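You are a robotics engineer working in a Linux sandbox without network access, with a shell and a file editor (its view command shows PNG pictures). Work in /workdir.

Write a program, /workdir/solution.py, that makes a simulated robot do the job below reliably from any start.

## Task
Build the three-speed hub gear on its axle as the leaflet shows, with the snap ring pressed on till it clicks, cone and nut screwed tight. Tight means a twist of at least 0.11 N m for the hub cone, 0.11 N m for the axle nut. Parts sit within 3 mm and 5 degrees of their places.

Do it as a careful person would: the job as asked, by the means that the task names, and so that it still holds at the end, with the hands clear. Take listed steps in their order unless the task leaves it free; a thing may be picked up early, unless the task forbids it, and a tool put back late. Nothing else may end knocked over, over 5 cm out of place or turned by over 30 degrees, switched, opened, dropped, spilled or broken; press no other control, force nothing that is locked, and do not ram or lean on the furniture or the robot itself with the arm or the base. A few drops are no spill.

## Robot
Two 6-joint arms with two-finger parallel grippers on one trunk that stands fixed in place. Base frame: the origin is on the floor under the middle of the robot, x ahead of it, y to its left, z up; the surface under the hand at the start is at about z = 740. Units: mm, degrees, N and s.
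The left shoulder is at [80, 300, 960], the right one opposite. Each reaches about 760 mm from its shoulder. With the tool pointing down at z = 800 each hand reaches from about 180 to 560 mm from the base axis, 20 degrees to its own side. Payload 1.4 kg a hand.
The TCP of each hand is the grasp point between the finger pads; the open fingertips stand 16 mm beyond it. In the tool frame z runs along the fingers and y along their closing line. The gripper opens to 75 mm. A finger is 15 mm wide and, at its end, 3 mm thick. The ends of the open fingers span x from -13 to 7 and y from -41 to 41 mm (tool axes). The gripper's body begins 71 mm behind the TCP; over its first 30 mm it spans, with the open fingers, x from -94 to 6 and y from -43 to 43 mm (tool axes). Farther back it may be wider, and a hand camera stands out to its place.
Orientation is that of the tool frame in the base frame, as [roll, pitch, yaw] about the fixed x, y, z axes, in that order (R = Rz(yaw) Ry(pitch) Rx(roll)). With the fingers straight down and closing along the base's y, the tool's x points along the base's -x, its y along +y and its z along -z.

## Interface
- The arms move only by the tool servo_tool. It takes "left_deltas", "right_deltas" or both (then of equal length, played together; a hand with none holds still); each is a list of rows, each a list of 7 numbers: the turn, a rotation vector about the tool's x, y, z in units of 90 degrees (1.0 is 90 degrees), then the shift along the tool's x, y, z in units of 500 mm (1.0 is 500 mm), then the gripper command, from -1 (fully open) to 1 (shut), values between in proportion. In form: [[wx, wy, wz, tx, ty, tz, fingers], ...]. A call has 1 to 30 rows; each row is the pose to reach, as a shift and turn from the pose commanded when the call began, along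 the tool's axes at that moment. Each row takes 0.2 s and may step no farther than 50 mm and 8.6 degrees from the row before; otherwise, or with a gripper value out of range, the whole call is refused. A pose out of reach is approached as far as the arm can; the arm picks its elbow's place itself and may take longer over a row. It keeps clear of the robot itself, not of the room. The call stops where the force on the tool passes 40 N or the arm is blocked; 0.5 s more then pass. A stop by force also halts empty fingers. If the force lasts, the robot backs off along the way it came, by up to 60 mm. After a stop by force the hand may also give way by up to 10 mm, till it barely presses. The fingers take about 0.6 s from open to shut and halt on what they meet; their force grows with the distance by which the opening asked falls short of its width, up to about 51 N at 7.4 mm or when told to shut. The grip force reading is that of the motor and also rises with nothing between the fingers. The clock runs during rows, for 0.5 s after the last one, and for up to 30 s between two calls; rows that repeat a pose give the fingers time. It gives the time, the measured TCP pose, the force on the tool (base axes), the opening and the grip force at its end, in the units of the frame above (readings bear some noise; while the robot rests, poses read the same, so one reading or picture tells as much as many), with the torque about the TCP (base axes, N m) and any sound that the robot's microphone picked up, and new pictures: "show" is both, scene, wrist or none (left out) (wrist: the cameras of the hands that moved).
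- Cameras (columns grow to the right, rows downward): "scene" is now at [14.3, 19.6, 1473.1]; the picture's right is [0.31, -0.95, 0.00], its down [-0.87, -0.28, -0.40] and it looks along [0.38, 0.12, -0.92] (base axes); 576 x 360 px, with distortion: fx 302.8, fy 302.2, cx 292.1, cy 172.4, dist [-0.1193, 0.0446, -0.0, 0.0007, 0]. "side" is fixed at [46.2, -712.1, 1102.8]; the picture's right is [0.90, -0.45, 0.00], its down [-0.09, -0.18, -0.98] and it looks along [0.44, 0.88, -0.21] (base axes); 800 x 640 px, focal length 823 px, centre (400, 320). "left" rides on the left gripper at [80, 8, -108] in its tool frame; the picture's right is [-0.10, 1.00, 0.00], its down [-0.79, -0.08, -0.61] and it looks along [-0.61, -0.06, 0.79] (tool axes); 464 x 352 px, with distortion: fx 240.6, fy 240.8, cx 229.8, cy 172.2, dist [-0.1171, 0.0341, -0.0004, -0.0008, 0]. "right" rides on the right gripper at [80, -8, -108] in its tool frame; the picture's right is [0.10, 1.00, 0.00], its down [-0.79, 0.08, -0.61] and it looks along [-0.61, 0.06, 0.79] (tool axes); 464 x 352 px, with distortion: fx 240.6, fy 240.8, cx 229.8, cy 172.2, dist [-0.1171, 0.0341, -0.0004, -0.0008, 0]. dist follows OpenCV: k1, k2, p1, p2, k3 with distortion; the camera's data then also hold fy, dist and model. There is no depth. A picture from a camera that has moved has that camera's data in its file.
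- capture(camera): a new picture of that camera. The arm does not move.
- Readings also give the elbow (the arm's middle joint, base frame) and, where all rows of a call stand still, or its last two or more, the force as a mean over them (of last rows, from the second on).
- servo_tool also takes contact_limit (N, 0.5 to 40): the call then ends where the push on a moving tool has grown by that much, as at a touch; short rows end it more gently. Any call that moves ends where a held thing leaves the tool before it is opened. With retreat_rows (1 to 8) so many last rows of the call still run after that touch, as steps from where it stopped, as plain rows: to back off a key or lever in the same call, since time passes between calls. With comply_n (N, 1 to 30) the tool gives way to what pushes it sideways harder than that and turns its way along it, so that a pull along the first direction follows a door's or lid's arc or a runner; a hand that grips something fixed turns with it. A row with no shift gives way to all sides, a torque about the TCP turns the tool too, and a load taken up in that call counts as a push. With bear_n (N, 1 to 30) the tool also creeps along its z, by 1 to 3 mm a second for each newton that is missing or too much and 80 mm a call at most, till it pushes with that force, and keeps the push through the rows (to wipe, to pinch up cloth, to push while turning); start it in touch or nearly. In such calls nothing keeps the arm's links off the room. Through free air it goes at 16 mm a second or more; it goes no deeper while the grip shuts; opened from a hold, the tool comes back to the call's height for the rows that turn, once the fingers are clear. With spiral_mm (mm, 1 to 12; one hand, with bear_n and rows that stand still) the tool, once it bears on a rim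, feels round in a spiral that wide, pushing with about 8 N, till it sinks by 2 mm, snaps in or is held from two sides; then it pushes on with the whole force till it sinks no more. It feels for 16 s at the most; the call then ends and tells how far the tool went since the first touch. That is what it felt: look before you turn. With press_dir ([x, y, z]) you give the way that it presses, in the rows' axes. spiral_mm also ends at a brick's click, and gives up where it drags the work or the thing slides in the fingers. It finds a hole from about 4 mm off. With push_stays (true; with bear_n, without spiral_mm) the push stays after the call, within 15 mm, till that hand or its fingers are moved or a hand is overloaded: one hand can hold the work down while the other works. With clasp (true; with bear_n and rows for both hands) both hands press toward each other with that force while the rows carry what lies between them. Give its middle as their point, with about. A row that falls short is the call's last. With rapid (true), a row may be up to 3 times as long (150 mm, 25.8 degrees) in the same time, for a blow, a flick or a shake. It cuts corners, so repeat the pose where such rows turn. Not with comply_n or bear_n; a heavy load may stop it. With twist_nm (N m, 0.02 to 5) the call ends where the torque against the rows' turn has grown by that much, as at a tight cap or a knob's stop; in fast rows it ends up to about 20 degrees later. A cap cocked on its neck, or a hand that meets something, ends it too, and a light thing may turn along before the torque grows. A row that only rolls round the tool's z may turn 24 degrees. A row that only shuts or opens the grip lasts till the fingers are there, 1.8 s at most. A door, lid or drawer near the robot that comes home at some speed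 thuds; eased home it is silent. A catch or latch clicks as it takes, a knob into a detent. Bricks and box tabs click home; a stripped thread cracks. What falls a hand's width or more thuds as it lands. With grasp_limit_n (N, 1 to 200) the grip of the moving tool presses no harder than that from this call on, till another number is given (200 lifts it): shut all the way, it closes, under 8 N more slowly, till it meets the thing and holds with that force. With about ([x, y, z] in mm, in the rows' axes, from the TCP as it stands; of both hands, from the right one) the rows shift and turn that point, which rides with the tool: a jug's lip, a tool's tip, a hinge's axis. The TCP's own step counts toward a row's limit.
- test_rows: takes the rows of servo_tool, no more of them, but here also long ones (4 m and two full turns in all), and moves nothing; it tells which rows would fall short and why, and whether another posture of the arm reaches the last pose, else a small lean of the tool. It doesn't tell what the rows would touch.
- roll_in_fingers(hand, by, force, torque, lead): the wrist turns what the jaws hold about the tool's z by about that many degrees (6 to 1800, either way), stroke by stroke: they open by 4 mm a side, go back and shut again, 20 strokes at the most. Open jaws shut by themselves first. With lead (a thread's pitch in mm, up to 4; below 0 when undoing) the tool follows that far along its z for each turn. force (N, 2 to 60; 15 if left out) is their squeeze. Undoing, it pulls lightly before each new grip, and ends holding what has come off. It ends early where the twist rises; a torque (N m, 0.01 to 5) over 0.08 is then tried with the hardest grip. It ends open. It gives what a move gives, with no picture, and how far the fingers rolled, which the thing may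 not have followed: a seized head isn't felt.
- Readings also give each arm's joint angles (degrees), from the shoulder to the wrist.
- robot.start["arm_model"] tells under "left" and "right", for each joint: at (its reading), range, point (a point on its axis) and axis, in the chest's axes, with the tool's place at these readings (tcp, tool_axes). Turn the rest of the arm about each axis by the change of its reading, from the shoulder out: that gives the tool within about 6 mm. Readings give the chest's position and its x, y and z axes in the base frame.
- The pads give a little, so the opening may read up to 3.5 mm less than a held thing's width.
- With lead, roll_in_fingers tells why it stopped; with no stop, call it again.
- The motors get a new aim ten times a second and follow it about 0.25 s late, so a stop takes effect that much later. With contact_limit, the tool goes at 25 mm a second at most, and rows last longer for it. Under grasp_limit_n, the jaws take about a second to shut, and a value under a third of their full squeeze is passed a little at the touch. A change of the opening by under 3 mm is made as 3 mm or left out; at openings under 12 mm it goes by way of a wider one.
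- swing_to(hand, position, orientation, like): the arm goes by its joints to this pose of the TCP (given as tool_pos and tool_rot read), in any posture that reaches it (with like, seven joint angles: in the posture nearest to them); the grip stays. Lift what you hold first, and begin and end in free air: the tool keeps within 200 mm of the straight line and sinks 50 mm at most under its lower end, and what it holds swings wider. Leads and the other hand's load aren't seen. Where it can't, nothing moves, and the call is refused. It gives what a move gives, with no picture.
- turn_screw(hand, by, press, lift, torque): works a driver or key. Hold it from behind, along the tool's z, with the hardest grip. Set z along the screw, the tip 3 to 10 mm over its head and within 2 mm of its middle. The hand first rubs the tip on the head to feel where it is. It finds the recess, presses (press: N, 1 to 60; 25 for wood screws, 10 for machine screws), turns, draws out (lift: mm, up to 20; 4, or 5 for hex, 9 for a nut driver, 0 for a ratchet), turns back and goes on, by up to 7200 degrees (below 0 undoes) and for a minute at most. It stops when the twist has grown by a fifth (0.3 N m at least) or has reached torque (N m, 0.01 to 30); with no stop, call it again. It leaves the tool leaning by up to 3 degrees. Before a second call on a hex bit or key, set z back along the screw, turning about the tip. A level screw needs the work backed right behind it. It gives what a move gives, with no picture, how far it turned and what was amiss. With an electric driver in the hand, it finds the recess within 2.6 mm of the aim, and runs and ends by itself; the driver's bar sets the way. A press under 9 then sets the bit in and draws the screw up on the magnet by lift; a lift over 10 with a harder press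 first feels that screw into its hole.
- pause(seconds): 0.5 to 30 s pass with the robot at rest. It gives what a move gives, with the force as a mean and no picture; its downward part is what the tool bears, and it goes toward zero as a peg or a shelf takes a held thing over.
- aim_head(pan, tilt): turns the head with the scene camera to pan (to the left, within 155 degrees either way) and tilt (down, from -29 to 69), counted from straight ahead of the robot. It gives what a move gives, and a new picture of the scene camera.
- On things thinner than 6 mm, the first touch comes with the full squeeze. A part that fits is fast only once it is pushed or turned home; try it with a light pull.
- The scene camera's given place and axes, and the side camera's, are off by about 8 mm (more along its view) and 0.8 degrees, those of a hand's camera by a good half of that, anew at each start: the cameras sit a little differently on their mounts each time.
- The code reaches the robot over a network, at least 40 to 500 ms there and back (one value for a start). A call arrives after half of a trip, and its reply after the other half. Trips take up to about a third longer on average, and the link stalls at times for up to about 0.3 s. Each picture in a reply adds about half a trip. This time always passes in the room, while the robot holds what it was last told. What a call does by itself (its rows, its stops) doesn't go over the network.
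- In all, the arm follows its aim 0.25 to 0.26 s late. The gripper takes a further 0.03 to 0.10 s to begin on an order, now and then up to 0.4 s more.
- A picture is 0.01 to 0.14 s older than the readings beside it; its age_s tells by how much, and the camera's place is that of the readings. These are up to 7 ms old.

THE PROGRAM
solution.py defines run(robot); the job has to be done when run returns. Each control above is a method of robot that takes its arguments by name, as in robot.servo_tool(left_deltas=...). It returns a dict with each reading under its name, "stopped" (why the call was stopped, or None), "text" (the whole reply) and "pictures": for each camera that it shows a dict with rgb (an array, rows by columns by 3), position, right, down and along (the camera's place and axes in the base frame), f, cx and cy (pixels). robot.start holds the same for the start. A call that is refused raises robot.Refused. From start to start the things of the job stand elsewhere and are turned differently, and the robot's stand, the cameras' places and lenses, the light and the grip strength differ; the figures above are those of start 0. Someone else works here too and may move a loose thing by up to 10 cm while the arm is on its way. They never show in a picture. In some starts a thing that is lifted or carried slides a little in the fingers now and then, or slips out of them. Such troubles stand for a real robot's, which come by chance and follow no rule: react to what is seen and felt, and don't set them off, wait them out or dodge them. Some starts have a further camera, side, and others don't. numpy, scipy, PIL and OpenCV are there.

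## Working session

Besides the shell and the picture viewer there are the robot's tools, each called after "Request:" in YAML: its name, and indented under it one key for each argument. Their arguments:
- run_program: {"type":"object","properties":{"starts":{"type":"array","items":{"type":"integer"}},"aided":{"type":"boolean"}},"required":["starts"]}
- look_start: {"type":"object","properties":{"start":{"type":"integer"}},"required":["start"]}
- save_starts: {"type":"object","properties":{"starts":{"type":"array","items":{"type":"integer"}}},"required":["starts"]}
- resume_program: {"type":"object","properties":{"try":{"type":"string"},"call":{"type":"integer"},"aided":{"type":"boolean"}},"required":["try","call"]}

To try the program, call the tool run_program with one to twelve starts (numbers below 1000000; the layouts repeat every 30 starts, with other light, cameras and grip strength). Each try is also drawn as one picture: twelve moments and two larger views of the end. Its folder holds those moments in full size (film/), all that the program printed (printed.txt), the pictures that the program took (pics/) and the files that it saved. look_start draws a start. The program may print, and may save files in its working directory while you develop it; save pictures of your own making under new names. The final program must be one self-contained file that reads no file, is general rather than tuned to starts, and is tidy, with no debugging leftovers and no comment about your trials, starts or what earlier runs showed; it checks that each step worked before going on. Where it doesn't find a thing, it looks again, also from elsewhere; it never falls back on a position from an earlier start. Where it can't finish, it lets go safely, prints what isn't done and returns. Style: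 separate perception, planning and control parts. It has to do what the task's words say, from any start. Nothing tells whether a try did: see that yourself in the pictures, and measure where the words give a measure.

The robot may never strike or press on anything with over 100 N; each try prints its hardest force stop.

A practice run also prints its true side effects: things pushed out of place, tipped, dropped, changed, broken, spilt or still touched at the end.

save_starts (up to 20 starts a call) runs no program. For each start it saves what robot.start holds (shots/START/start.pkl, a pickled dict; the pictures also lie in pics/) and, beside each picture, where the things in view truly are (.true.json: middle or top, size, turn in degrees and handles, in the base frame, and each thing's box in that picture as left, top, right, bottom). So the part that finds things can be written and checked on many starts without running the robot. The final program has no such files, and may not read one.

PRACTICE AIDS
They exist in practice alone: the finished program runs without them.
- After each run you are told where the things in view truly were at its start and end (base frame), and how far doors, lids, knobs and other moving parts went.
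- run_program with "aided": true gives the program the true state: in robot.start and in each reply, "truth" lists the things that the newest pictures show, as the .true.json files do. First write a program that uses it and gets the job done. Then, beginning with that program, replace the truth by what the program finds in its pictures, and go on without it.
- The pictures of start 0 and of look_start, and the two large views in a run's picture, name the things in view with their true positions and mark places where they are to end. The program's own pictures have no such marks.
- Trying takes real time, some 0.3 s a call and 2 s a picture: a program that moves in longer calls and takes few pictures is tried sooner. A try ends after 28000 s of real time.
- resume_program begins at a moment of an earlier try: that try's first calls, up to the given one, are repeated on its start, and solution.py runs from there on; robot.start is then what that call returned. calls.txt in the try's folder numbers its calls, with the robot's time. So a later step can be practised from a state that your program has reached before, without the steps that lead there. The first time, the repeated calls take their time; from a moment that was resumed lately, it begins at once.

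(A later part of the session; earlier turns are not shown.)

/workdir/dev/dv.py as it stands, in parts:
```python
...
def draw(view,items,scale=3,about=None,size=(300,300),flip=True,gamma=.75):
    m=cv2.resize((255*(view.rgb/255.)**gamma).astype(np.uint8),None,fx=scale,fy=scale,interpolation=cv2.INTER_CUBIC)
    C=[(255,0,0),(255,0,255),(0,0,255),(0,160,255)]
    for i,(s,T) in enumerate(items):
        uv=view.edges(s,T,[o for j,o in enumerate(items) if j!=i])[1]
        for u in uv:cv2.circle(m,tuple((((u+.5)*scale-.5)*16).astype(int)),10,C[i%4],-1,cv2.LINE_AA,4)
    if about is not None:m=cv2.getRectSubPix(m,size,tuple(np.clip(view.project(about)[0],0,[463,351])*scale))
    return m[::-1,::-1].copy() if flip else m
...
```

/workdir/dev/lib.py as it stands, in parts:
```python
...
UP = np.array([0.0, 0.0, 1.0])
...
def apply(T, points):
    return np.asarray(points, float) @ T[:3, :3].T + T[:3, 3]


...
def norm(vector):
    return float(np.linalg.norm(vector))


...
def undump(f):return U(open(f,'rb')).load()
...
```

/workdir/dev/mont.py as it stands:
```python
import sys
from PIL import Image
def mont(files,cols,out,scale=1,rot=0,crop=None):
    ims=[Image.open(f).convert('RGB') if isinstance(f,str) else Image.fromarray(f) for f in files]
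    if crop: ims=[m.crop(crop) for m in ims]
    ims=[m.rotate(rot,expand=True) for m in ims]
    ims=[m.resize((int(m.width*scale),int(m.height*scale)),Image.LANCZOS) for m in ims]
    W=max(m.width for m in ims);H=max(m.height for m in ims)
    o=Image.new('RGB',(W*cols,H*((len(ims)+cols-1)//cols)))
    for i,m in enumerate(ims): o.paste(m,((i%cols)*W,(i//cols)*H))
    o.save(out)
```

```bash
cd /workdir; cat src/34_parts.py src/32_models.py dev/devkit.py
```

```text
def tube(radius, height, bore, spacing=1.0):
    return Shape(spacing).cylinder(radius, 0, height).circle(bore, height)


PIN_HOLES = ngon(16.05, 3)
PAWL_SLOTS = ngon(17.7, 2, 90)
GROOVE_WIDTH, SNAP_BORE = 4.6, 18


def cage_shape():
    shape = Shape().cylinder(28, 0, 5).cylinder(23.6, 5, 18).circle(9.1, 18)
    for hole in PIN_HOLES:
        shape.circle(2.7, 18, hole)
    return shape


def plate_shape():
    shape = tube(22, 5, 5.35, 1.5)
    for hole in PIN_HOLES:
        shape.circle(2.8, 5, hole)
    return shape


def gear_ring_shape():
    shape = Shape().cylinder(28, 0, 33.8).cylinder(24, 33.8, 40).circle(10.9, 40)
    for slot in PAWL_SLOTS:
        shape.outline(rectangle(13.2, 6.1, slot), 40)
    return shape


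def sprocket_shape():
    tooth = np.array([(22.9, -3.4), (29.3, -1.7), (29.3, 1.7), (22.9, 3.4)])
    teeth = np.concatenate([tooth @ rot(UP * (7 + k * 360 / 13))[:2, :2].T for k in range(13)])
    return Shape(1.5).cylinder(22, 0, 5, rims=(False, False), flanks=False).outline(teeth, 4.05).circle(18, 5)


def pawl_shape():
    half = np.array([(3.35, -2.5), (6, -0.45), (6, 2.5)])
    return Shape(1).prism(np.r_[half, -half], 0, 14)


def ball_ring_shape():
    return Shape().cylinder(29, 0, 19).cylinder(27.7, 19, 20, rims=(False, False), flanks=False).circle(14.9, 20)


def driver_shape():
    return (Shape().cylinder(13.8, 0, 9.7).cylinder(21.5, 9.7, 13.3).cylinder(17.55, 13.3, 26, rims=(True, False))
            .circle(17.55, 27.5).circle(12.4, 27.5))


def cone_shape():
    return Shape(1).cylinder(10.1, 0, 2.2, rims=(True, False)).cylinder(12.3, 2.2, 13.7).circle(4.5, 13.7)


Marks = collections.namedtuple("Marks", "radius height width phase")
Marks.__doc__ = "Holes, slots or grooves: their distance from a part's axis and foot, and their width and bearing in degrees."
BRASS, DARK, SILVER, BLUE = "brass", "dark", "silver", "blue"


class Kind:
    """A kind of part: its shape, the turn after which it looks the same (0 if round), and its colour."""

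    def __init__(self, name, shape, period, colour, marks=None):
        self.name, self.shape, self.period, self.colour, self.marks = name, shape, period, colour, marks
        corners = np.concatenate(shape.hulls)
        self.height, self.radius = corners[:, 2].max(), np.hypot(*corners[:, :2].T).max()
        self.shows_at = self.height * (0.85 if colour == SILVER else 0.5)


AXLE = Kind("axle", FIXTURE, 180, SILVER)
CAGE = Kind("planet cage", cage_shape(), 120, BRASS, Marks(16.05, 18, 18, 0))
PIN = Kind("pinion pin", Shape(1).cylinder(2.5, 0.5, 27.3, rims=(True, False)).circle(1.8, 28).circle(1.8, 0), 0, SILVER)
PINION = Kind("planet pinion", tube(8, 10, 2.7), 0, DARK)
PLATE = Kind("cage plate", plate_shape(), 120, BRASS, Marks(16.05, 5, 18, 0))
CLUTCH = Kind("sliding clutch", tube(8, 19, 5.05).prism(rectangle(24, 6), 0, 4).prism(rectangle(6, 24), 0, 4), 90, DARK)
GEAR_RING = Kind("gear ring", gear_ring_shape(), 180, SILVER, Marks(17.7, 40, 42, 90))
SPRING = Kind("clutch spring", Shape(1).cylinder(6.7, 0.7, 17.3), 0, BLUE)
PAWL = Kind("pawl", pawl_shape(), 180, DARK)
BALL_RING = Kind("ball ring", ball_ring_shape(), 0, DARK)
DRIVER = Kind("sprocket driver", driver_shape(), 120, SILVER, Marks(16.8, 23, 5, 0))
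SPROCKET = Kind("sprocket", sprocket_shape(), 360 / 13, DARK)
SNAP_RING = Kind("snap ring", Shape().cylinder(21.95, 0.5, 4.5).circle(SNAP_BORE, 4.5), 0, BLUE)
RACE = Kind("ball race", Shape(1).cylinder(11.8, 0.5, 4).circle(5.6, 4), 0, BRASS)
CONE = Kind("hub cone", cone_shape(), 0, DARK)
NUT = Kind("axle nut", Shape(1).prism(ngon(9.85, 6), 0, 8.6).circle(5.2, 8.6), 60, SILVER)

PARTS_LIST = collections.Counter({CAGE: 1, PIN: 3, PINION: 3, PLATE: 1, CLUTCH: 1, GEAR_RING: 1, SPRING: 1, PAWL: 2,
                                  BALL_RING: 1, DRIVER: 1, SPROCKET: 1, SNAP_RING: 1, RACE: 1, CONE: 1, NUT: 1})
LYING = {PAWL: 2.5, SPRING: 7.0, PIN: 2.5, PINION: 7.8}
ON_TRAY = [(PIN, upright((-62, 95, 10))), (PIN, upright((-62, 55, 10))), (PIN, upright((-62, 15, 10))),
           (PLATE, upright((-5, 80.2, 20), 40)), (SPROCKET, upright((15.2, -5.2, 20), 10)),
           (SNAP_RING, upright((45.2, -88.5, 20))), (RACE, upright((-17.3, -85.8, 20)))]
TRAY = Shape(2.5).prism(rectangle(164, 240.4), 0, 10).prism(rectangle(28, 230.6, (-62, 0)), 10, 16)
TRAY_FITTINGS = Shape().cylinder(6, 10, 22, (55, 80)).solid(box((-66, -58), (-88, -24), (15, 16)))


def loaded_tray(contents=ON_TRAY, spacing=2.5):
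    """The tray with the parts that it holds."""
    shape = Shape(spacing).join(TRAY, np.eye(4))
    for kind, pose in contents:
        shape.join(kind.shape, pose)
    return shape


def mirrored(points, opening):
    """Points of one finger (y counted from its pad), placed on both fingers."""
    return [(np.array(points, float) + (0, opening / 2, 0)) * (1, side, 1) for side in (1, -1)]


def finger_outline(opening):
    """The edges of the fingers that the hand's own camera sees."""
    shape = Shape(2)
    for chain in ([(4.87, 0, 16.45), (4.87, 3.34, 16.45), (5.57, 7.77, -11.25), (5.51, 23.16, -48)],
                  [(5.58, 3.36, -50), (4.87, 0, 16.45), (-5.98, 0, 14.33), (-20.68, 0.5, 0),
                   (-40.42, 1.86, -22), (-56.06, 2.78, -40)]):
        for points in mirrored(chain, opening):
            for start, end in zip(points, points[1:]):
                shape.line(start, end)
    return shape


def box(x, y, z):
    return list(itertools.product(x, y, z))


@functools.lru_cache(maxsize=None)
def hand_shape(opening, with_camera=True):
    """The gripper's bodies in the tool frame."""
    sections = [[(front, inner, z), (front, outer, z), (back, rear, z), (back, inner, z)] for z, front, back, inner, outer, rear in
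                ((16.9, 5.24, -5.37, 0, 3.34, 2.72), (-11.25, 5.53, -30.8, 1.3, 7.77, 8.38), (-48, 5.54, -66.1, 3.3, 23.2, 22.4))]
    shape = Outline(2)
    for corners in (sections[0] + sections[1], sections[1] + sections[2], box((-92, 6), (3, 24), (-70, -48))):
        for finger in mirrored(corners, opening):
            shape.solid(finger)
    for tip, middle, root in zip(*(mirrored(section, opening) for section in sections)):
        for start, end in (*zip(tip, np.roll(tip, 1, 0)), *zip(tip, middle), *zip(middle, (middle + root) / 2)):
            shape.line(start, end)
    shape.solid(box((-94, 6), (-45, 45), (-130, -56)))
    if with_camera:
        shape.solid(apply(frame((80, 0, -108), rot((0, -37.7, 0))), box((-22, 22), (-30, 30), (-27, 1))))
        shape.solid(box((-25, 90), (-25, 25), (-140, -115))).solid(box((-78, 35), (-35, 35), (-205, -130)))
    return shape


FINGERTIP = np.array([(5.24, 0, 16.9), (-5.37, 0, 16.9)])
PEDESTAL = Shape().solid(box((-160, 162), (-418, 418), (845, 895)))
FIXTURE = (Shape(2.5).prism(rectangle(64, 96), 0, 7.25).prism(rectangle(39.5, 39.5), 7.25, 28.2)
           .cylinder(12.76, 28.2, 40.8).cylinder(8.6, 40.8, 59).cylinder(8.57, 59, 69.6, rims=(False, True))
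           .cylinder(4.67, 69.6, 145, rims=(False, False)).circle(3.66, 146.7))
FIXTURE_PLATE = Shape().solid(box((-32, 32), (-48, 48), (0, 7.25)))
FIXTURE_FITTINGS = Shape().solid(box((-18, 18), (-18, 18), (7, 28))).cylinder(12, 28, 70).cylinder(4.7, 70, 147)
for bolt in rectangle(40.1, 74.3):
    FIXTURE.circle(4.9, 11.45, bolt)
    FIXTURE_FITTINGS.cylinder(4.9, 7.25, 11.45, bolt)


import pickle,sys,os,time,copyreg,traceback
np.set_printoptions(precision=2,suppress=True,linewidth=200)
NAMED={k:v for k,v in globals().items() if isinstance(v,(Kind,Shape))}
NAMED.update({k+'.shape':v.shape for k,v in list(NAMED.items()) if isinstance(v,Kind)})
NAME_OF={id(v):k for k,v in NAMED.items()}
class Dev: calls=0;robot=None;hands=None;shots=[];n=0;t0=time.time()
class Counted:
    def __init__(s,r):s.r=r;s.start=r.start;s.Refused=r.Refused
    def __getattr__(s,k):
        def f(**kw):
            try:o=getattr(s.r,k)(**kw)
            except s.Refused as e:print('  REFUSED',k,e,file=LOGF);raise
            Dev.calls+=1
            for key in o:
                if key.startswith(('left hand','right hand')) or key=='stopped' and o[key]:print('  SHORT',Dev.calls,key,o[key],file=LOGF)
            for line in o.get('text','').splitlines():
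                if line.strip() and not line.startswith(('left_','right_','clock','chest','head pan','left joints','right joints','stops so far','stopped in')) and k!='capture':print('  TEXT',Dev.calls,line[:200],file=LOGF)
            return o
        return f
class P(pickle.Pickler):
    def persistent_id(s,o):
        if isinstance(o,Counted):return 'robot'
        if isinstance(o,type) and globals().get(o.__name__) is o:return 'class '+o.__name__
        return NAME_OF.get(id(o))
    def reducer_override(s,o):
        if isinstance(o,View):return(object.__new__,(type(o),),{k:v for k,v in o.__dict__.items() if k not in('image','slopes','contrast','clear')})
        if isinstance(o,Shape):return(object.__new__,(type(o),),{k:v for k,v in o.__dict__.items() if k not in('cloud','hulls')})
        return NotImplemented
class U(pickle.Unpickler):
    def persistent_load(s,k):return Dev.robot if k=='robot' else globals()[k[6:]] if k.startswith('class ') else NAMED[k]
def dump(o,f):
    with open(f,'wb') as h:P(h,4).dump(o)
def undump(f):return U(open(f,'rb')).load()
def checkpoint(name,extra=None):
    Dev.hands.extra=extra;Dev.hands.n=Dev.n
    dump((Dev.calls,Dev.hands),f'cp_{name}.pkl');print('checkpoint',name,'call',Dev.calls,'t',round(time.time()-Dev.t0),file=LOGF,flush=True)
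LOGF=sys.stdout
def note(tag,*a):
    if a and isinstance(a[0],Part):
        part,views,score=a[:3];pose=a[3] if len(a)>3 and a[3] is not None else part.pose;b=Dev.hands.bench;Dev.n+=1
        dump((tag,part.kind,pose,views,[x for x in b.bodies([part])]),f'n{Dev.n:03d}.pkl')
        rel=untwist(pose)-np.r_[b.axle,0,0,0]
        print(f'[{Dev.n} c{Dev.calls}]',tag,part.kind.name,round(score,2),rel[:3].round(1),'tilt',(pose[:2,2]*57.3).round(1),'yaw',round(yaw_of(pose),1),*a[4:],file=LOGF,flush=True)
    else:print(f'   c{Dev.calls}',tag,*[round(x,1) if isinstance(x,float) else x.round(1) if isinstance(x,np.ndarray) else x for x in a],file=LOGF,flush=True)
def _follow(s,path,*a,_f=Arm.follow,**k):
    _f(s,path,*a,**k)
    with open('moves.txt','a') as f:print(Dev.calls,s.sign,int(s.load is not None),len(path),*np.r_[s.aim,s.trim,s.lead,s.posture.joints,s.play].round(3),file=f)
Arm.follow=_follow
def _measure(s,*a,_f=Gauge.measure):
    if Dev.robot:dump((s,a),f'g{Dev.n+1:03d}.pkl')
    return _f(s,*a)
Gauge.measure=_measure
Arm.heard=""
def begin(robot,resume=None):
    global LOGF
    LOGF=open('log.txt','w');Dev.robot=Counted(robot)
    if resume:
        Dev.calls,Dev.hands=undump(resume);Dev.n=getattr(Dev.hands,'n',0)
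    else:Dev.hands=Hands(Dev.robot)
    return Dev.hands
def _old(s,d):
    s.__dict__.update(d)
    if len(s.errors)==24:s.errors=np.r_[s.errors,np.zeros(6)]
Body.__setstate__=_old
```

```bash
cd /workdir; ls runs | tail -12; grep -n "" runs/057_start44/log.txt | awk -F: '$1>0' | grep -n -i "sprocket\|SETBACK\|SEAT\|ENTER" | tail -70 | cut -c1-220
```

```text
056_start1
056_start2
056_start5
056_start6
057_start39
057_start41
057_start43
057_start44
057_start46
057_start49
057_start51
057_start53
445:445:   c1195 SEAT sprocket driver [ 0.4  1.6 -0.2] [-0.6, 0.8, 5.6]
446:446:[133 c1201] gauge sprocket driver 0.65 [ 0.2 -0.2 91.3] tilt [-0.4 -0. ] yaw 11.8 | [0.75 0.65] 0.95 
448:448:   c1202 way sprocket left 20.0 16.3 -1.1
449:449:[134 c1213] locate sprocket 0.86 [ -38.9 -216.4   20.4] tilt [-0.2  0.2] yaw 4.4 [0.86]
451:451:[135 c1217] locate sprocket 0.86 [ -40.3 -216.7   19.6] tilt [-0.   0.1] yaw 4.3 [0.86]
453:453:[136 c1220] locate sprocket 0.86 [ -40.3 -217.3   20.2] tilt [0.  0.2] yaw 4.1 [0.86]
456:456:[137 c1233] gauge sprocket 0.75 [ -0.7  -2.7 158.3] tilt [ 0.2 -0.8] yaw 11.3 | [0.71 0.71 0.75] 0.85 [ 3.  -0.1 15.4] [ 0.2 -0.3 91.2 13.4]
459:459:[138 c1237] gauge sprocket 0.72 [ -1.5  -0.1 123.1] tilt [0.2 0.1] yaw 13.4 | [0.73 0.63 0.72] 0.86 [ 3.2 -0.1 15.1] [ 0.2 -0.1 91.2  3.2]
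461:461:   c1239 ENTER sprocket 119.5 [ 0.2 -0.3 -2.1] [1.3, 0.4, 9.5]
462:462:[139 c1242] gauge sprocket 0.75 [  0.1  -0.4 117.5] tilt [ 0.1 -0.1] yaw 3.3 | [0.71 0.63 0.75] 0.83 [ 3.1 -0.1 15.3] [ 0.1 -0.  91.2  3.2]
463:463:   c1243 SEAT sprocket [-0.  -0.2 10.1] [-1.4, 0.2, 15.6]
466:466:   c1246 ENTER sprocket 115.9 [-1.5 -0.4 -0.6] [-2.2, 0.6, 7.6]
467:467:[140 c1250] gauge sprocket 0.41 [ -2.2   0.2 115.7] tilt [ 1.5 -0. ] yaw 2.3 | [0.71 0.57 0.41] 0.83 [ 4.2 -0.2 17.7] [ 0.2  0.  91.1  3.2]
470:470:   c1253 ENTER sprocket 115.9 [-2.3 -0.6 -3.9] [-0.5, -0.2, 1.4]
471:471:[141 c1256] gauge sprocket 0.45 [ -2.    0.3 113.3] tilt [-2.3  0.5] yaw 4.1 | [0.71 0.63 0.45] 0.78 [ 4.2  0.  17. ] [ 0.2  0.1 91.2  3.2]
472:472:   c1258 SEAT sprocket [-2.   1.1  4.2] [-3.0, 1.1, 13.6]
477:477:   c1263 ENTER sprocket 110.0 [-1.4 -0.6  0. ] [-0.3, 1.1, 8.4]
478:478:[142 c1267] gauge sprocket 0.38 [ -2.3   0.3 112.2] tilt [ 0.8 -0.2] yaw 4.1 | [0.72 0.7  0.38] 0.79 [ 4.6 -0.  18.6] [ 0.  -0.3 91.2  3.2]
480:480:   c1269 ENTER sprocket 110.0 [-1.2 -0.9 -1.6] [-0.1, 1.1, 9.4]
481:481:[143 c1272] gauge sprocket 0.39 [ -1.5  -0.1 108.4] tilt [-0.3  1. ] yaw 2.0 | [0.72 0.65 0.39] 0.74 [ 4.5 -0.1 19. ] [ 0.2 -0.5 91.3  3.2]
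482:482:   c1273 SEAT sprocket [-1.5  0.7  2. ] [-3.9, 1.6, 5.7]
489:489:   c1280 ENTER sprocket 109.3 [-1.6 -0.6 -0.9] [-0.6, 0.7, 7.9]
490:490:[144 c1284] gauge sprocket 0.4 [ -1.7  -0.5 111.9] tilt [-0.4  0.1] yaw 3.7 | [0.73 0.49 0.4 ] 0.77 [ 4.3 -0.2 18.7] [ 0.  -0.7 91.5  3.2]
493:493:   c1287 ENTER sprocket 109.3 [-1.6 -0.3 -2.1] [0.1, -0.6, 7.2]
494:494:[145 c1290] gauge sprocket 0.39 [ -1.6  -0.6 108.4] tilt [-0.8  1.1] yaw 2.3 | [0.71 0.65 0.39] 0.76 [ 4.4 -0.1 18.8] [ 0.3 -1.  91.4  3.2]
495:495:[146 c1294] gauge sprocket 0.39 [ -1.6  -0.3 116. ] tilt [-0.9  1.9] yaw 2.8 | [0.73 0.25 0.39] 0.78 [ 4.4 -0.1 18.8] [ 0.2 -0.4 91.6  3.2]
498:498:   c1297 ENTER sprocket 109.3 [-1.7 -0.  -1.8] [0.7, -1.0, 9.0]
499:499:[147 c1300] gauge sprocket 0.4 [ -1.4  -0.1 107.5] tilt [0.5 1.2] yaw 3.1 | [0.71 0.71 0.4 ] 0.88 [ 4.5 -0.2 19.1] [ 0.4 -0.7 91.2 -2.8]
500:500:   c1300 SETBACK the sprocket does not go home
501:501:checkpoint setback1300 call 1300 t 1587
503:503:[148 c1311] gauge sprocket 0.37 [  2.   -3.  158.7] tilt [-28.8  20.8] yaw -4.7 | [0.7  0.25 0.37] 0.86 [ 0.3 -0.  19.2] [ 0.5 -1.5 90.8  0.3]
505:505:   c1311 SETBACK the sprocket has shifted in the fingers
506:506:checkpoint setback1311 call 1311 t 1602
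516:516:   c1327 way sprocket left 20.0 -38.1 10.8
517:517:[149 c1336] locate sprocket 0.84 [ 23.7 133.2  -0.2] tilt [0. 0.] yaw 89.4 [0.84]
519:519:[150 c1342] locate sprocket 0.83 [ 24.4 133.7   0.6] tilt [-0.1  0.1] yaw 89.4 [0.83]
521:521:[151 c1345] locate sprocket 0.82 [ 24.2 133.5   0.2] tilt [-0.   0.1] yaw 89.4 [0.82]
524:524:   c1346 SETBACK the fingers missed the sprocket
525:525:checkpoint setback1346 call 1346 t 1634
527:527:   c1430 way sprocket left 20.0 -39.0 10.8
528:528:[152 c1439] locate sprocket 0.42 [ 21.5 130.6  -0. ] tilt [0.1 0.1] yaw 87.8 [0.42]
530:530:[153 c1443] locate sprocket 0.41 [ 21.3 130.4   0.1] tilt [0.1 0.1] yaw 85.9 [0.41]
532:532:[154 c1446] locate sprocket 0.4 [ 21.7 130.3   0.3] tilt [0.1 0. ] yaw 85.2 [0.4]
535:535:[155 c1458] gauge sprocket 0.42 [ -0.5  -3.9 157.5] tilt [-0.1  0. ] yaw 120.0 | [0.7  0.31 0.42] 0.85 [ 4.1 -0.  17.3] [ 0.  -2.7 89.5 19.9]
538:538:[156 c1462] gauge sprocket 0.31 [  0.8   0.7 139.5] tilt [-0. -2.] yaw 140.5 | [0.75 0.24 0.31] 0.9 [ 1.1  0.2 14.7] [ 0.  -2.7 89.5 19.9]
539:539:   c1462 SETBACK the parts at the axle do not look as they should
540:540:checkpoint setback1462 call 1462 t 1712
550:550:   c1478 way sprocket left 20.0 -28.0 2.9
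551:551:[157 c1487] locate sprocket 0.39 [ 20.1 136.4  -2.2] tilt [ 0.5 -0.4] yaw 126.3 [0.39]
552:552:   c1487 SETBACK the sprocket is not where it was
553:553:checkpoint setback1487 call 1487 t 1728
554:554:   c1570 stock sprocket 0.1 [479.5 275.2 742.5] False 127.9 True
556:556:   c1570 way sprocket left 20.0 -28.0 2.9
557:557:[158 c1579] locate sprocket 0.43 [ 21.2 134.8   0.1] tilt [ 0.  -0.2] yaw 129.6 [0.43]
559:559:[159 c1584] locate sprocket 0.41 [ 21.1 134.4   0.4] tilt [ 0.2 -0.2] yaw 130.3 [0.41]
561:561:[160 c1587] locate sprocket 0.41 [ 21.  134.1   0.1] tilt [ 0.2 -0.2] yaw 130.7 [0.41]
564:564:   c1588 SETBACK the fingers missed the sprocket
565:565:checkpoint setback1588 call 1588 t 1790
567:567:   c1672 way sprocket left 20.0 -25.4 2.9
568:568:[161 c1681] locate sprocket 0.4 [ 21.5 133.4  -0.2] tilt [ 0.3 -0.3] yaw 129.9 [0.4]
570:570:[162 c1685] locate sprocket 0.41 [ 21.  132.9   0.1] tilt [ 0.3 -0.3] yaw 128.4 [0.41]
572:572:[163 c1688] locate sprocket 0.4 [ 21.2 133.1  -0.1] tilt [ 0.3 -0.2] yaw 127.8 [0.4]
575:575:   c1689 SETBACK the fingers missed the sprocket
576:576:checkpoint setback1689 call 1689 t 1851
578:578:   c1691 way sprocket left 20.0 -28.1 2.9
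579:579:[164 c1700] locate sprocket 0.39 [ 22.2 138.9  -1.8] tilt [ 0.8 -0.3] yaw 125.8 [0.39]
580:580:   c1700 SETBACK the sprocket is not where it was
581:581:checkpoint setback1700 call 1700 t 1857
587:587:    raise Setback(f"the {step.kind.name} could not be fitted")
588:588:<run_path>.Setback: the sprocket could not be fitted
```

```bash
cd /workdir; cat dev/lg.py; cat dev/sn.py; cat src/30_shapes.py
```

```text
#!/usr/bin/env python3
"""lg.py RUNPREFIX : one-screen summary of each try"""
import sys,glob,re
for d in sorted(glob.glob(f'/workdir/runs/{sys.argv[1]}*')):
    try:L=open(d+'/log.txt').read().splitlines()
    except Exception:continue
    built=[l for l in L if l.startswith('checkpoint built')]
    ent={}
    for l in L:
        m=re.search(r'ENTER ([a-z ]+) [\d.]+ \[',l)
        if m:ent[m[1]]=ent.get(m[1],0)+1
    print('==',d.split('/')[-1],built[-1][11:] if built else '-','DONE' if any(' DONE' in l for l in L) else '', 'enters',' '.join(f'{k.split()[-1]}:{v}' for k,v in ent.items()))
    for l in L:
        if re.search('SETBACK|REFUSED|Error|detour|aside|rss|TEXT|Setback:',l) or 'SHORT' in l and 'torque grew' not in l:print('  ',l.strip()[:150])
# show notes: sn.py rundir n n n ... [s=scale] [w=size] [c=cols] [raw]
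from dv import *
o=dict(s='3',w='400',c='4');A=[a for a in sys.argv[2:] if a.isdigit()];o.update(a.split('=') for a in sys.argv[2:] if '=' in a)
ims=[];d=sys.argv[1] if '/' in sys.argv[1] else '../runs/'+sys.argv[1]
for n in map(int,A):
    tag,kind,pose,views,bodies=undump(f'{d}/n{n:03d}.pkl');c=apply(pose,UP*kind.height/2)
    for v in views[-2:] if 'last' not in sys.argv else views[-1:]:
        near=[b for b in bodies if norm((b[1][:3,3]-c)[:2])<45]
        m=draw(v,[] if 'raw' in sys.argv else [(kind.shape,pose)]+near,float(o['s']),c,(int(o['w']),)*2);
        if 'nov' in sys.argv and getattr(v,'novelty',None) is not None:
            ims.append(m);v.rgb=np.uint8(np.dstack([v.novelty]*3)*200);m=draw(v,[(kind.shape,pose)],float(o['s']),c,(int(o['w']),)*2)
        cv2.putText(m,str(n),(3,14),0,.5,(255,255,0));ims.append(m)
mont(ims,int(o['c']),'../pics/a.png')
# ---------------------------------------------------------------------------
# Models of the things, in their own frames (z up, origin under the middle)
# ---------------------------------------------------------------------------

class Shape:
    """Upright cylinders and convex solids, with sample points on the edges that a camera can see."""

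    def __init__(self, spacing=1.5):
        self.spacing = spacing
        self.points = np.zeros((0, 3))
        self.tangents = np.zeros((0, 3))
        self.cylinders = []
        self.solids = []

    def _samples(self, length, least):
        return max(least, round(length / self.spacing))

    def _edge(self, points, tangents):
        self.points = np.r_[self.points, points]
        self.tangents = np.r_[self.tangents, tangents]
        return self

    def line(self, start, end):
        span = np.subtract(end, start)
        n = self._samples(norm(span), 1)
        return self._edge(start + np.outer((np.arange(n) + 0.5) / n, span), np.tile(span / norm(span), (n, 1)))

    def circle(self, radius, z, centre=(0, 0)):
        x, y = ngon(1, self._samples(2 * np.pi * radius, 10)).T
        return self._edge(np.c_[x, y, 0 * x] * radius + (*centre, z), np.c_[-y, x, 0 * x])

    def outline(self, corners, z):
        for start, end in zip(corners, np.roll(corners, -1, 0)):
            self.line(np.r_[start, z], np.r_[end, z])
        return self

    def cylinder(self, radius, low, high, centre=(0, 0), rims=(True, True), flanks=True):
        self.cylinders.append((*centre, radius, low, high, self._samples(high - low, 2) if flanks else 0))
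        for z, seen in zip((low, high), rims):
            if seen:
                self.circle(radius, z, centre)
        return self

    def solid(self, corners):
        """A convex body that hides things but has no edges of its own."""
        corners = np.asarray(corners, float)
        self.solids.append((np.unique(ConvexHull(corners).equations.round(4), axis=0), corners))
        return self

    def prism(self, corners, low, high):
        self.solid([(*corner, z) for corner in corners for z in (low, high)])
        for corner in corners:
            self.line(np.r_[corner, low], np.r_[corner, high])
        return self.outline(corners, low).outline(corners, high)

    def join(self, other, pose):
        """Adds another shape that stands upright at the pose."""
        for x, y, radius, low, high, n in other.cylinders:
            self.cylinder(radius, low + pose[2, 3], high + pose[2, 3], apply(pose, (x, y, 0))[:2], (False, False), n > 0)
        for _, corners in other.solids:
            self.solid(apply(pose, corners))
        some = slice(None, None, max(1, round(self.spacing / other.spacing)))
        return self._edge(apply(pose, other.points[some]), other.tangents[some] @ pose[:3, :3].T)

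    def edges(self, eye):
        """Points and tangents of all edges, with the cylinders' flanks as seen from eye."""
        points, tangents = [self.points], [self.tangents]
        for x, y, radius, low, high, n in self.cylinders:
            toward = math.atan2(eye[1] - y, eye[0] - x)
            spread = math.acos(min(1, radius / max(1e-6, math.hypot(eye[0] - x, eye[1] - y))))
            for angle in (toward + spread, toward - spread):
                foot = (x + radius * math.cos(angle), y + radius * math.sin(angle), low)
                points.append(foot + np.outer((np.arange(n) + 0.5) / max(n, 1), UP * (high - low)))
                tangents.append(np.tile(UP, (n, 1)))
        return np.concatenate(points), np.concatenate(tangents)

    def hides(self, points, eye, grow):
        """Which of the points the shape, grown by so much, hides from eye."""
        rays, hidden = eye - points, np.zeros(len(points), bool)
        with np.errstate(all="ignore"):
            a = (rays[:, :2] ** 2).sum(1)
            for x, y, radius, low, high, _ in self.cylinders:
                offsets = points[:, :2] - (x, y)
                b = (offsets * rays[:, :2]).sum(1)
                root = np.sqrt(b * b - a * ((offsets ** 2).sum(1) - (radius + grow) ** 2))
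                under, over = (low - grow - points[:, 2]) / rays[:, 2], (high + grow - points[:, 2]) / rays[:, 2]
                enter = np.maximum(np.maximum((-b - root) / a, np.minimum(under, over)), 0)
                hidden |= enter < np.minimum(np.minimum((-b + root) / a, np.maximum(under, over)), 1)
            for planes, _ in self.solids:
                slopes = rays @ planes[:, :3].T
                cuts = (grow - planes[:, 3] - points @ planes[:, :3].T) / slopes
                hidden |= np.where(slopes < 0, cuts, 0).max(1, initial=0) < np.where(slopes >= 0, cuts, 1).min(1, initial=1)
        return hidden

    def hulls(self):
        """The corners of each convex body."""
        rounds = [np.array([(*corner, z) for corner in ngon(radius, 24, 0, (x, y)) for z in (low, high)])
                  for x, y, radius, low, high, _ in self.cylinders]
        return rounds + [corners for _, corners in self.solids]

    def cloud(self):
        """Points all over the surface."""
        points = []
        for corners in self.hulls:
            step = np.clip(np.ptp(corners, axis=0).max() / 20, 2.5, 14)
            for a, b, c in corners[ConvexHull(corners).simplices]:
                n = math.ceil(max(norm(b - a), norm(c - a), norm(c - b)) / step)
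                i, j = np.triu_indices(n + 1)
                points.append(a + np.outer(i / n, b - a) + np.outer(1 - j / n, c - a))
        points = np.concatenate(points)
        step = np.clip(np.ptp(points, axis=0).max() / 50, 2, 12)
        return points[np.unique((points / step).round(), axis=0, return_index=True)[1]]


class Outline(Shape):
    """A shape of which only the edges against the background count."""

    def edges(self, eye):
        points, tangents = super().edges(eye)
        rim = ~self.hides(2 * points - eye, eye, -0.1)
        return points[rim], tangents[rim]
```

```bash
cd /workdir/dev; rm -f ../pics/a.png; OMP_NUM_THREADS=1 python sn.py 057_start44 137 138 139 140 141 143 s=4 w=400 c=4 raw; ls -la ../pics/a.png; for s in 39 51 53; do grep -n "sprocket " ../runs/057_start$s/log.txt | grep -v "driver" | cut -c1-200 | head -14; done
```

```text
-rw-r--r-- 1 agent agent 1570398 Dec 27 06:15 ../pics/a.png
820:   c2530 way sprocket right 30.0 -9.2 3.2
821:[268 c2541] locate sprocket 0.87 [  46.  -219.6   19.6] tilt [-0.   0.1] yaw 11.3 [0.87]
823:[269 c2545] locate sprocket 0.86 [  45.2 -220.8   19.4] tilt [-0.1  0.1] yaw 11.3 [0.86]
825:[270 c2548] locate sprocket 0.85 [  45.2 -221.4   19.5] tilt [-0.1  0.2] yaw 11.2 [0.85]
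828:[271 c2561] gauge sprocket 0.76 [  2.7  -1.4 157.8] tilt [ 0.3 -0.4] yaw 47.5 | [0.7  0.69 0.76] 0.75 [ 1.9 -0.  16.3] [ 0.7 -0.6 91.4 51.2]
831:[272 c2565] gauge sprocket 0.61 [  0.2  -0.3 120.6] tilt [ 0.3 -0.4] yaw 51.2 | [0.68 0.64 0.61] 0.8 [ 0.9  0.1 17.7] [ 0.9 -0.4 91.1 51.2]
836:   c2570 ENTER sprocket 119.5 [-0.   0.4 -3.1] [0.9, 0.2, 2.0]
837:[273 c2573] gauge sprocket 0.64 [  0.8  -0.3 117.5] tilt [-0.2 -0.2] yaw 51.3 | [0.67 0.61 0.64] 0.75 [ 1.3  0.1 17.3] [ 1.1 -0.5 90.9 51.2]
838:   c2575 SEAT sprocket [0.6 0.5 1.2] [0.4, 0.2, 0.6]
839:[274 c2581] gauge sprocket 0.62 [  0.2  -0.7 105.6] tilt [ 0.2 -0.5] yaw 51.7 | [0.64 0.62 0.62] 0.89  [ 0.6 -0.7 91.3 51.7]
452:   c1194 way sprocket left 20.0 -12.7 -2.6
453:[130 c1205] locate sprocket 0.79 [  16.4 -219.1   19.8] tilt [0.  0.1] yaw 11.6 [0.79]
455:[131 c1210] locate sprocket 0.79 [  15.9 -219.8   21. ] tilt [-0.3  0.1] yaw 11.6 [0.79]
457:[132 c1213] locate sprocket 0.78 [  15.3 -219.9   20.2] tilt [-0.1  0. ] yaw 11.5 [0.78]
459:[133 c1216] locate sprocket 0.78 [  15.  -220.    20.2] tilt [-0.   0.2] yaw 11.4 [0.78]
462:[134 c1228] gauge sprocket 0.5 [  1.1  -0.4 159.2] tilt [-1.8  0.6] yaw 45.1 | [0.68 0.69 0.5 ] 0.88 [ 4.5 -0.  14.1] [  0.8  -0.3  91.5 -73.9]
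465:[135 c1232] gauge sprocket 0.48 [  0.8   0.6 125. ] tilt [-0.2 -0.7] yaw 45.4 | [0.68 0.65 0.48] 0.74 [ 4.7 -0.  13.8] [  0.5  -0.2  91.6 -70.7]
471:   c1238 ENTER sprocket 119.5 [-0.6 -0.6 -1.5] [-2.1, 0.4, 6.5]
472:[136 c1241] gauge sprocket 0.47 [  1.4  -0.5 113.6] tilt [-0.6 -0.9] yaw 49.9 | [0.7  0.52 0.47] 0.85 [ 3.6 -0.2 16.1] [  0.5   0.   91.9 -70.6]
473:   c1243 SEAT sprocket [ 0.  -1.  -1.2] [-0.1, -0.1, 3.6]
474:[137 c1249] gauge sprocket 0.65 [  1.2  -0.6 105.6] tilt [ 0.9 -0.4] yaw 49.6 | [0.67 0.65 0.65] 0.93  [  0.9  -0.2  91.8 -70.5]
1015:   c2422 way sprocket right 26.0 -1.0 -5.3
1016:[355 c2433] locate sprocket 0.85 [  95.3 -176.5   19.6] tilt [0.1 0.2] yaw 17.0 [0.85]
1018:[356 c2439] locate sprocket 0.84 [  95.3 -177.8   19.9] tilt [-0.   0.2] yaw 17.0 [0.84]
1020:[357 c2442] locate sprocket 0.83 [  94.8 -178.1   19.6] tilt [0.  0.2] yaw 16.7 [0.83]
1023:[358 c2455] gauge sprocket 0.69 [ -0.1   1.4 159.2] tilt [0.  0.4] yaw 33.4 | [0.72 0.7  0.69] 0.84 [ 2.2  0.  13.9] [-0.   0.  91.4 36. ]
1026:[359 c2459] gauge sprocket 0.61 [ -1.8   0.  123.1] tilt [-0.1 -0.2] yaw 36.8 | [0.7  0.61 0.61] 0.81 [ 2.1  0.1 14. ] [-0.1 -0.1 91.4 39.8]
1029:   c2462 ENTER sprocket 119.5 [ 0.1 -0.2 -3.3] [3.6, 2.0, 6.1]
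1030:[360 c2465] gauge sprocket 0.5 [  2.8   2.6 114.1] tilt [-0.1 -0.5] yaw 40.2 | [0.69 0.6  0.5 ] 0.79 [-0.2  0.4 17.2] [-0.  -0.1 91.3 39.8]
1031:[361 c2469] gauge sprocket 0.5 [  0.5   0.9 122.2] tilt [-0.3 -0.5] yaw 40.1 | [0.7  0.63 0.5 ] 0.75 [ 0.1  0.4 16.9] [-0.5 -0.3 91.5 42.2]
1036:   c2474 ENTER sprocket 119.5 [-0.6  0.2 -3.2] [-5.1, -3.2, 1.6]
1037:[362 c2477] gauge sprocket 0.61 [ -2.1  -2.  119. ] tilt [-0.  0.] yaw 41.9 | [0.69 0.65 0.61] 0.76 [ 1.5  0.2 14.8] [-0.6 -0.3 91.4 48.4]
1038:[363 c2481] gauge sprocket 0.47 [ -1.    0.3 124.6] tilt [-0.2 -0.3] yaw 48.1 | [0.69 0.56 0.47] 0.78 [-0.7  0.4 18. ] [-0.7 -0.4 91.4 35.8]
1041:   c2484 ENTER sprocket 119.5 [-1.   0.8 -4.1] [1.0, 1.3, 2.6]
1042:[364 c2487] gauge sprocket 0.48 [ -1.    0.5 115.8] tilt [-4.4 -2.5] yaw 35.6 | [0.69 0.57 0.48] 0.76 [-1.1  0.1 17.7] [-0.8 -0.5 91.3 35.8]
```

View /workdir/pics/a.png

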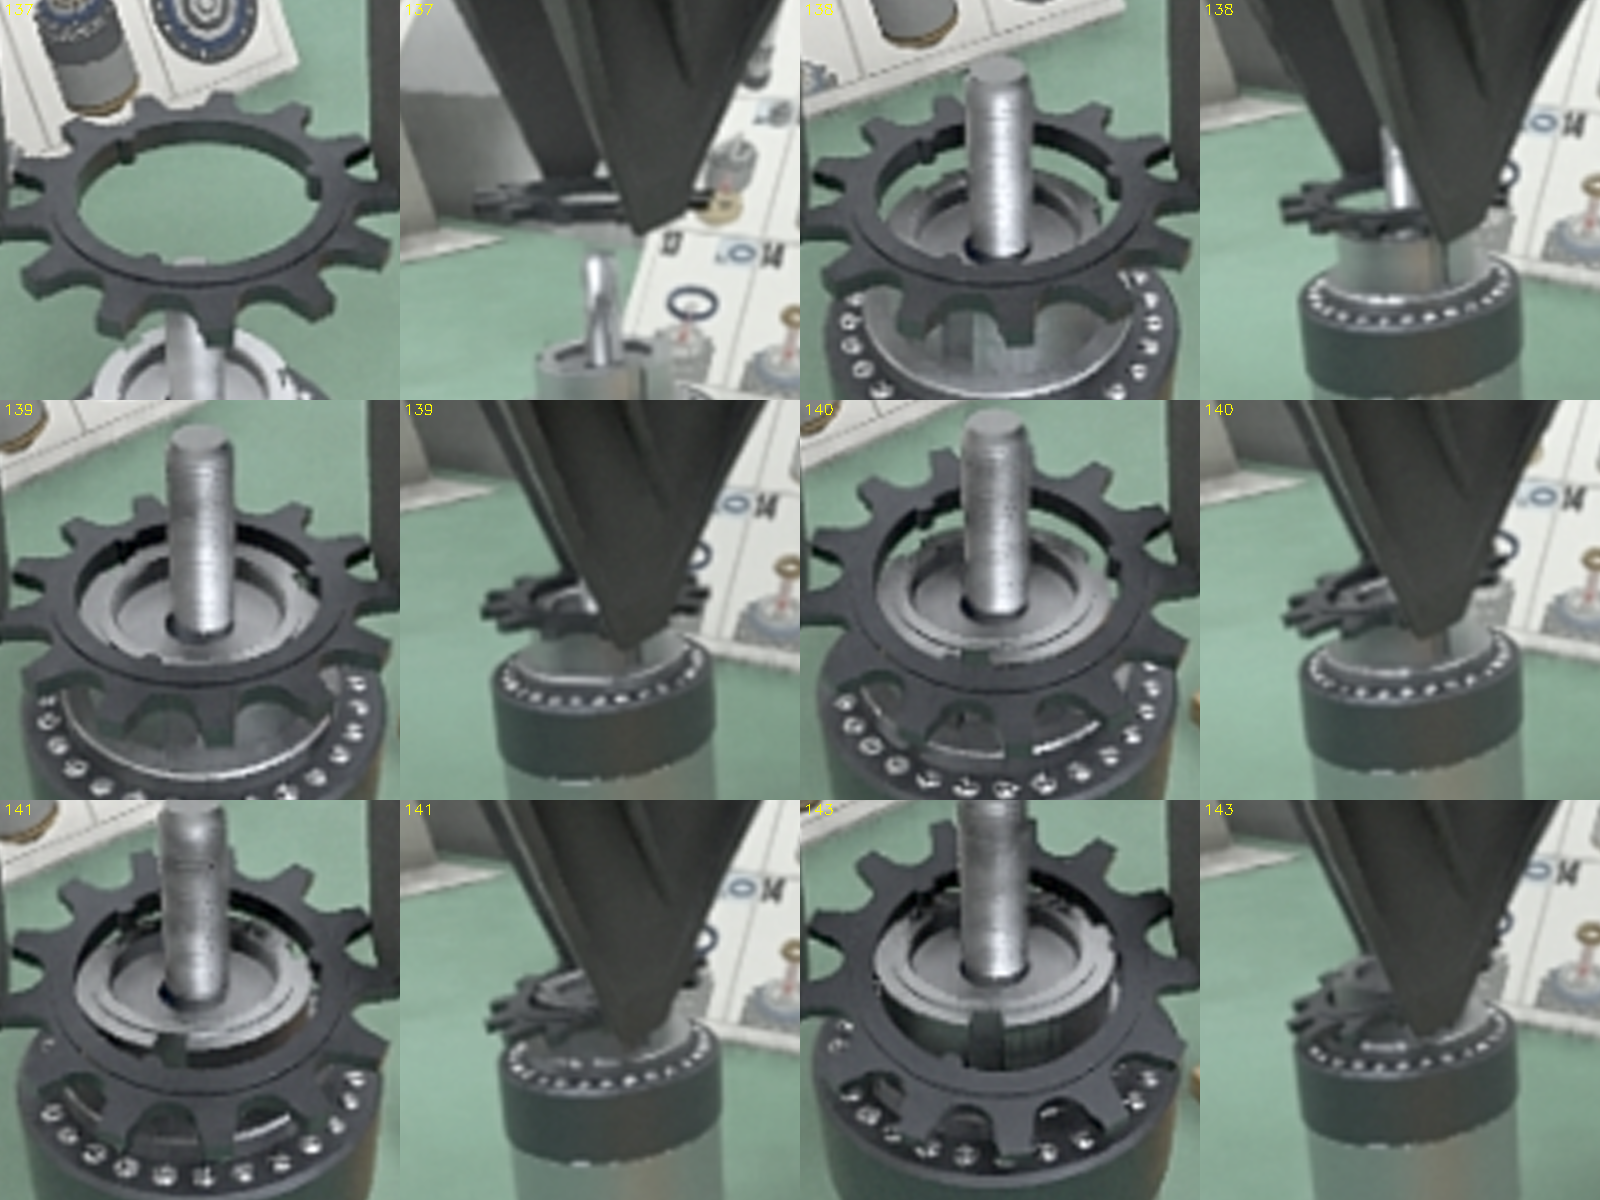

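```bash
cd /workdir/dev; for s in 44 39 51 53; do grep -n "\] .* sprocket driver" ../runs/057_start$s/log.txt | cut -d: -f2- | cut -c1-110; echo; done
```

```text
[126 c1155] locate sprocket driver 0.7 [  96.8 -231.3    0.1] tilt [-0.4 -0. ] yaw -0.0 [0.7]
[127 c1159] locate sprocket driver 0.69 [  97.7 -232.5   -1.1] tilt [-0.7  0. ] yaw -11.8 [0.69]
[128 c1162] locate sprocket driver 0.65 [  97.7 -232.2   -0.9] tilt [-0.7 -0. ] yaw -15.4 [0.65]
[129 c1175] gauge sprocket driver 0.56 [ -1.3  -3.2 156.8] tilt [ 0.9 -0.3] yaw 10.5 | [0.74 0.84 0.56] 0.94 [
[130 c1183] gauge sprocket driver 0.57 [ -2.1  -2.2 139.7] tilt [1.1 1.4] yaw 11.5 | [0.73 0.84 0.57] 0.94 [15
[131 c1187] gauge sprocket driver 0.56 [ -0.1  -0.4 107.8] tilt [-0.5  0.1] yaw 11.5 | [0.75 0.87 0.56] 0.89 [
[132 c1193] gauge sprocket driver 0.55 [-0.4 -0.4 99.7] tilt [0.1 0.1] yaw 11.6 | [0.74 0.87 0.55] 0.87 [15.4 
[133 c1201] gauge sprocket driver 0.65 [ 0.2 -0.2 91.3] tilt [-0.4 -0. ] yaw 11.8 | [0.75 0.65] 0.95 

[260 c2487] locate sprocket driver 0.7 [-115.6   90.9    0.4] tilt [-0.8  0.1] yaw 0.0 [0.7]
[261 c2491] locate sprocket driver 0.7 [-115.6   90.6    0.4] tilt [-1.1  0.3] yaw 53.7 [0.7]
[262 c2494] locate sprocket driver 0.69 [-115.4   90.5    0.7] tilt [-1.3  0.4] yaw 53.3 [0.69]
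[263 c2506] gauge sprocket driver 0.61 [ -2.2   0.2 157.3] tilt [0.7 0.1] yaw 47.9 | [0.63 0.76 0.61] 0.98 [12
[264 c2512] gauge sprocket driver 0.65 [ -0.5   0.5 142.4] tilt [-0.2 -0.4] yaw 47.2 | [0.61 0.76 0.65] 0.95 [
[265 c2516] gauge sprocket driver 0.63 [  0.2  -0.6 105.5] tilt [-0.  -0.4] yaw 46.7 | [0.65 0.84 0.63] 0.89 [
[266 c2522] gauge sprocket driver 0.65 [ 0.5 -0.9 98.2] tilt [0.6 0.1] yaw 46.0 | [0.64 0.8  0.65] 0.82 [12.2 
[267 c2529] gauge sprocket driver 0.71 [ 0.7 -0.7 91.5] tilt [-0.4  0. ] yaw 47.3 | [0.68 0.71] 0.88 

[122 c1150] locate sprocket driver 0.66 [-103.6  272.3    0.7] tilt [-0.3 -0.1] yaw -0.0 [0.66]
[123 c1154] locate sprocket driver 0.66 [-103.4  272.4    0.4] tilt [-0.6 -0.2] yaw -34.9 [0.66]
[124 c1157] locate sprocket driver 0.66 [-103.1  272.4    0.6] tilt [-0.9 -0.4] yaw -35.2 [0.66]
[125 c1169] gauge sprocket driver 0.55 [ -0.8   0.9 156.1] tilt [ 0.2 -0.1] yaw -71.4 | [0.69 0.8  0.55] 0.83 
[126 c1176] gauge sprocket driver 0.58 [ -0.2   1.  142.5] tilt [ 0.1 -0.1] yaw -71.3 | [0.66 0.77 0.58] 0.73 
[127 c1180] gauge sprocket driver 0.61 [  0.7  -0.1 106.9] tilt [-0.4 -0.2] yaw -72.7 | [0.65 0.86 0.61] 0.78 
[128 c1186] gauge sprocket driver 0.62 [ 0.8 -0.5 99.1] tilt [0.3 0.2] yaw -72.8 | [0.67 0.78 0.62] 0.81 [11.7
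[129 c1193] gauge sprocket driver 0.7 [ 0.9 -0.3 91.4] tilt [-0.3  0.1] yaw -75.1 | [0.7 0.7] 0.81 

[346 c2375] locate sprocket driver 0.71 [113.6  59.4  -0.2] tilt [-0.4  0.3] yaw -0.0 [0.71]
[347 c2379] locate sprocket driver 0.69 [112.8  57.8  -1.4] tilt [-0.6  0.5] yaw 44.8 [0.69]
[348 c2382] locate sprocket driver 0.6 [112.9  58.   -0.1] tilt [-0.8  0.7] yaw 41.0 [0.6]
[349 c2385] locate sprocket driver 0.68 [112.9  57.7  -1.3] tilt [-0.8  0.7] yaw 41.2 [0.68]
[350 c2397] gauge sprocket driver 0.58 [ -7.7   5.  156. ] tilt [ 1.1 -1. ] yaw 33.6 | [0.64 0.82 0.58] 0.96 [
[351 c2405] gauge sprocket driver 0.63 [ -0.7   1.9 142.2] tilt [ 0.1 -0.1] yaw 33.8 | [0.65 0.83 0.63] 0.96 [
[352 c2409] gauge sprocket driver 0.6 [ -0.7   0.7 105.6] tilt [-0.6  0.3] yaw 33.6 | [0.63 0.89 0.6 ] 0.93 [1
[353 c2414] gauge sprocket driver 0.6 [-0.9  0.4 97.4] tilt [0.  0.3] yaw 33.2 | [0.62 0.83 0.6 ] 0.92 [15.2 -
[354 c2421] gauge sprocket driver 0.69 [-0.2  0.2 91.7] tilt [-0.4  0.1] yaw 33.4 | [0.69 0.69] 0.87 
```

```bash
cd /workdir/dev; cat dv.py | head -40
```

```text
from lib import *
import pickle,glob,sys,json
from mont import mont
from scipy.spatial import cKDTree
np.set_printoptions(precision=2,suppress=True,linewidth=200)
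def campose(p):
    u,_,v=np.linalg.svd(np.array([p['right'],p['down'],p['along']],float).T);return frame(p['position'],u@v)
def toolpose(r,s): return frame(r[s+'_tool_pos'],Rotation.from_euler('xyz',r[s+'_tool_rot'],degrees=True).as_matrix())
def draw(view,items,scale=3,about=None,size=(300,300),flip=True,gamma=.75):
    m=cv2.resize((255*(view.rgb/255.)**gamma).astype(np.uint8),None,fx=scale,fy=scale,interpolation=cv2.INTER_CUBIC)
    C=[(255,0,0),(255,0,255),(0,0,255),(0,160,255)]
    for i,(s,T) in enumerate(items):
        uv=view.edges(s,T,[o for j,o in enumerate(items) if j!=i])[1]
        for u in uv:cv2.circle(m,tuple((((u+.5)*scale-.5)*16).astype(int)),10,C[i%4],-1,cv2.LINE_AA,4)
    if about is not None:m=cv2.getRectSubPix(m,size,tuple(np.clip(view.project(about)[0],0,[463,351])*scale))
    return m[::-1,::-1].copy() if flip else m
class Frozen:
    def __init__(s):s.c=[];s.i=None
    def __enter__(s):
        s.old=Shape._samples
        def f(sh,L,m):
            if s.i is None:s.c.append(s.old(sh,L,m));return s.c[-1]
            s.i+=1;return s.c[s.i-1]
        Shape._samples=f;return s
    def __exit__(s,*a):Shape._samples=s.old
def dimfit(build,D,obs,cov,fixed=(),iters=5,reach=2,dsig=1.5,quiet=False):
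    """obs: list of [views,pose]"""
    D=dict(D);keys=[k for k in D if k not in fixed];obs=[list(o) for o in obs];ns=lambda d:type('d',(),d)
    for it in range(iters):
        with Frozen() as F:
            sh=build(ns(D));alt=[]
            for k in keys:F.i=0;alt.append(build(ns({**D,k:D[k]+.02})))
        A=np.eye(len(keys))/dsig**2;b=np.zeros(len(keys));rs=[];sc=[]
        for o in obs:
            for v in o[0]:v.slack=.01
            f=fit(sh,o[1],cov,o[0],(),(reach+1,reach));T=o[1]=f.pose;sc.append(f.score);R=[]
            for v in o[0]:
                P,uv,n,w=v.edges(sh,T)
                if len(P)==0:continue
                off,g=v.seek(uv,n,reach);eye=(inv(T)@v.pose)[:3,3];allp=sh.edges(eye)[0]
```

```bash
cd /workdir/dev; cat > /tmp/v1.py <<'E'
from dv import *
ims=[]
for s,ns in (44,(128,131,133)),(39,(262,265,267)),(51,(124,127,129)),(53,(349,352,354)):
    for n in ns:
        tag,kind,pose,views,bodies=undump(f'../runs/057_start{s}/n{n:03d}.pkl');c=apply(pose,UP*24)
        for v in (views[-1:] if tag=='locate' else views):
            d=norm(c-v.pose[:3,3])
            m=draw(v,[],300/50*d/240,c,(300,300));cv2.putText(m,f'{s} {n}',(3,14),0,.5,(255,255,0));ims.append(m)
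mont(ims,5,'../pics/a.png')
E
rm -f ../pics/a.png; OMP_NUM_THREADS=1 PYTHONPATH=.:$PYTHONPATH python /tmp/v1.py
```

```text
(no output)
```

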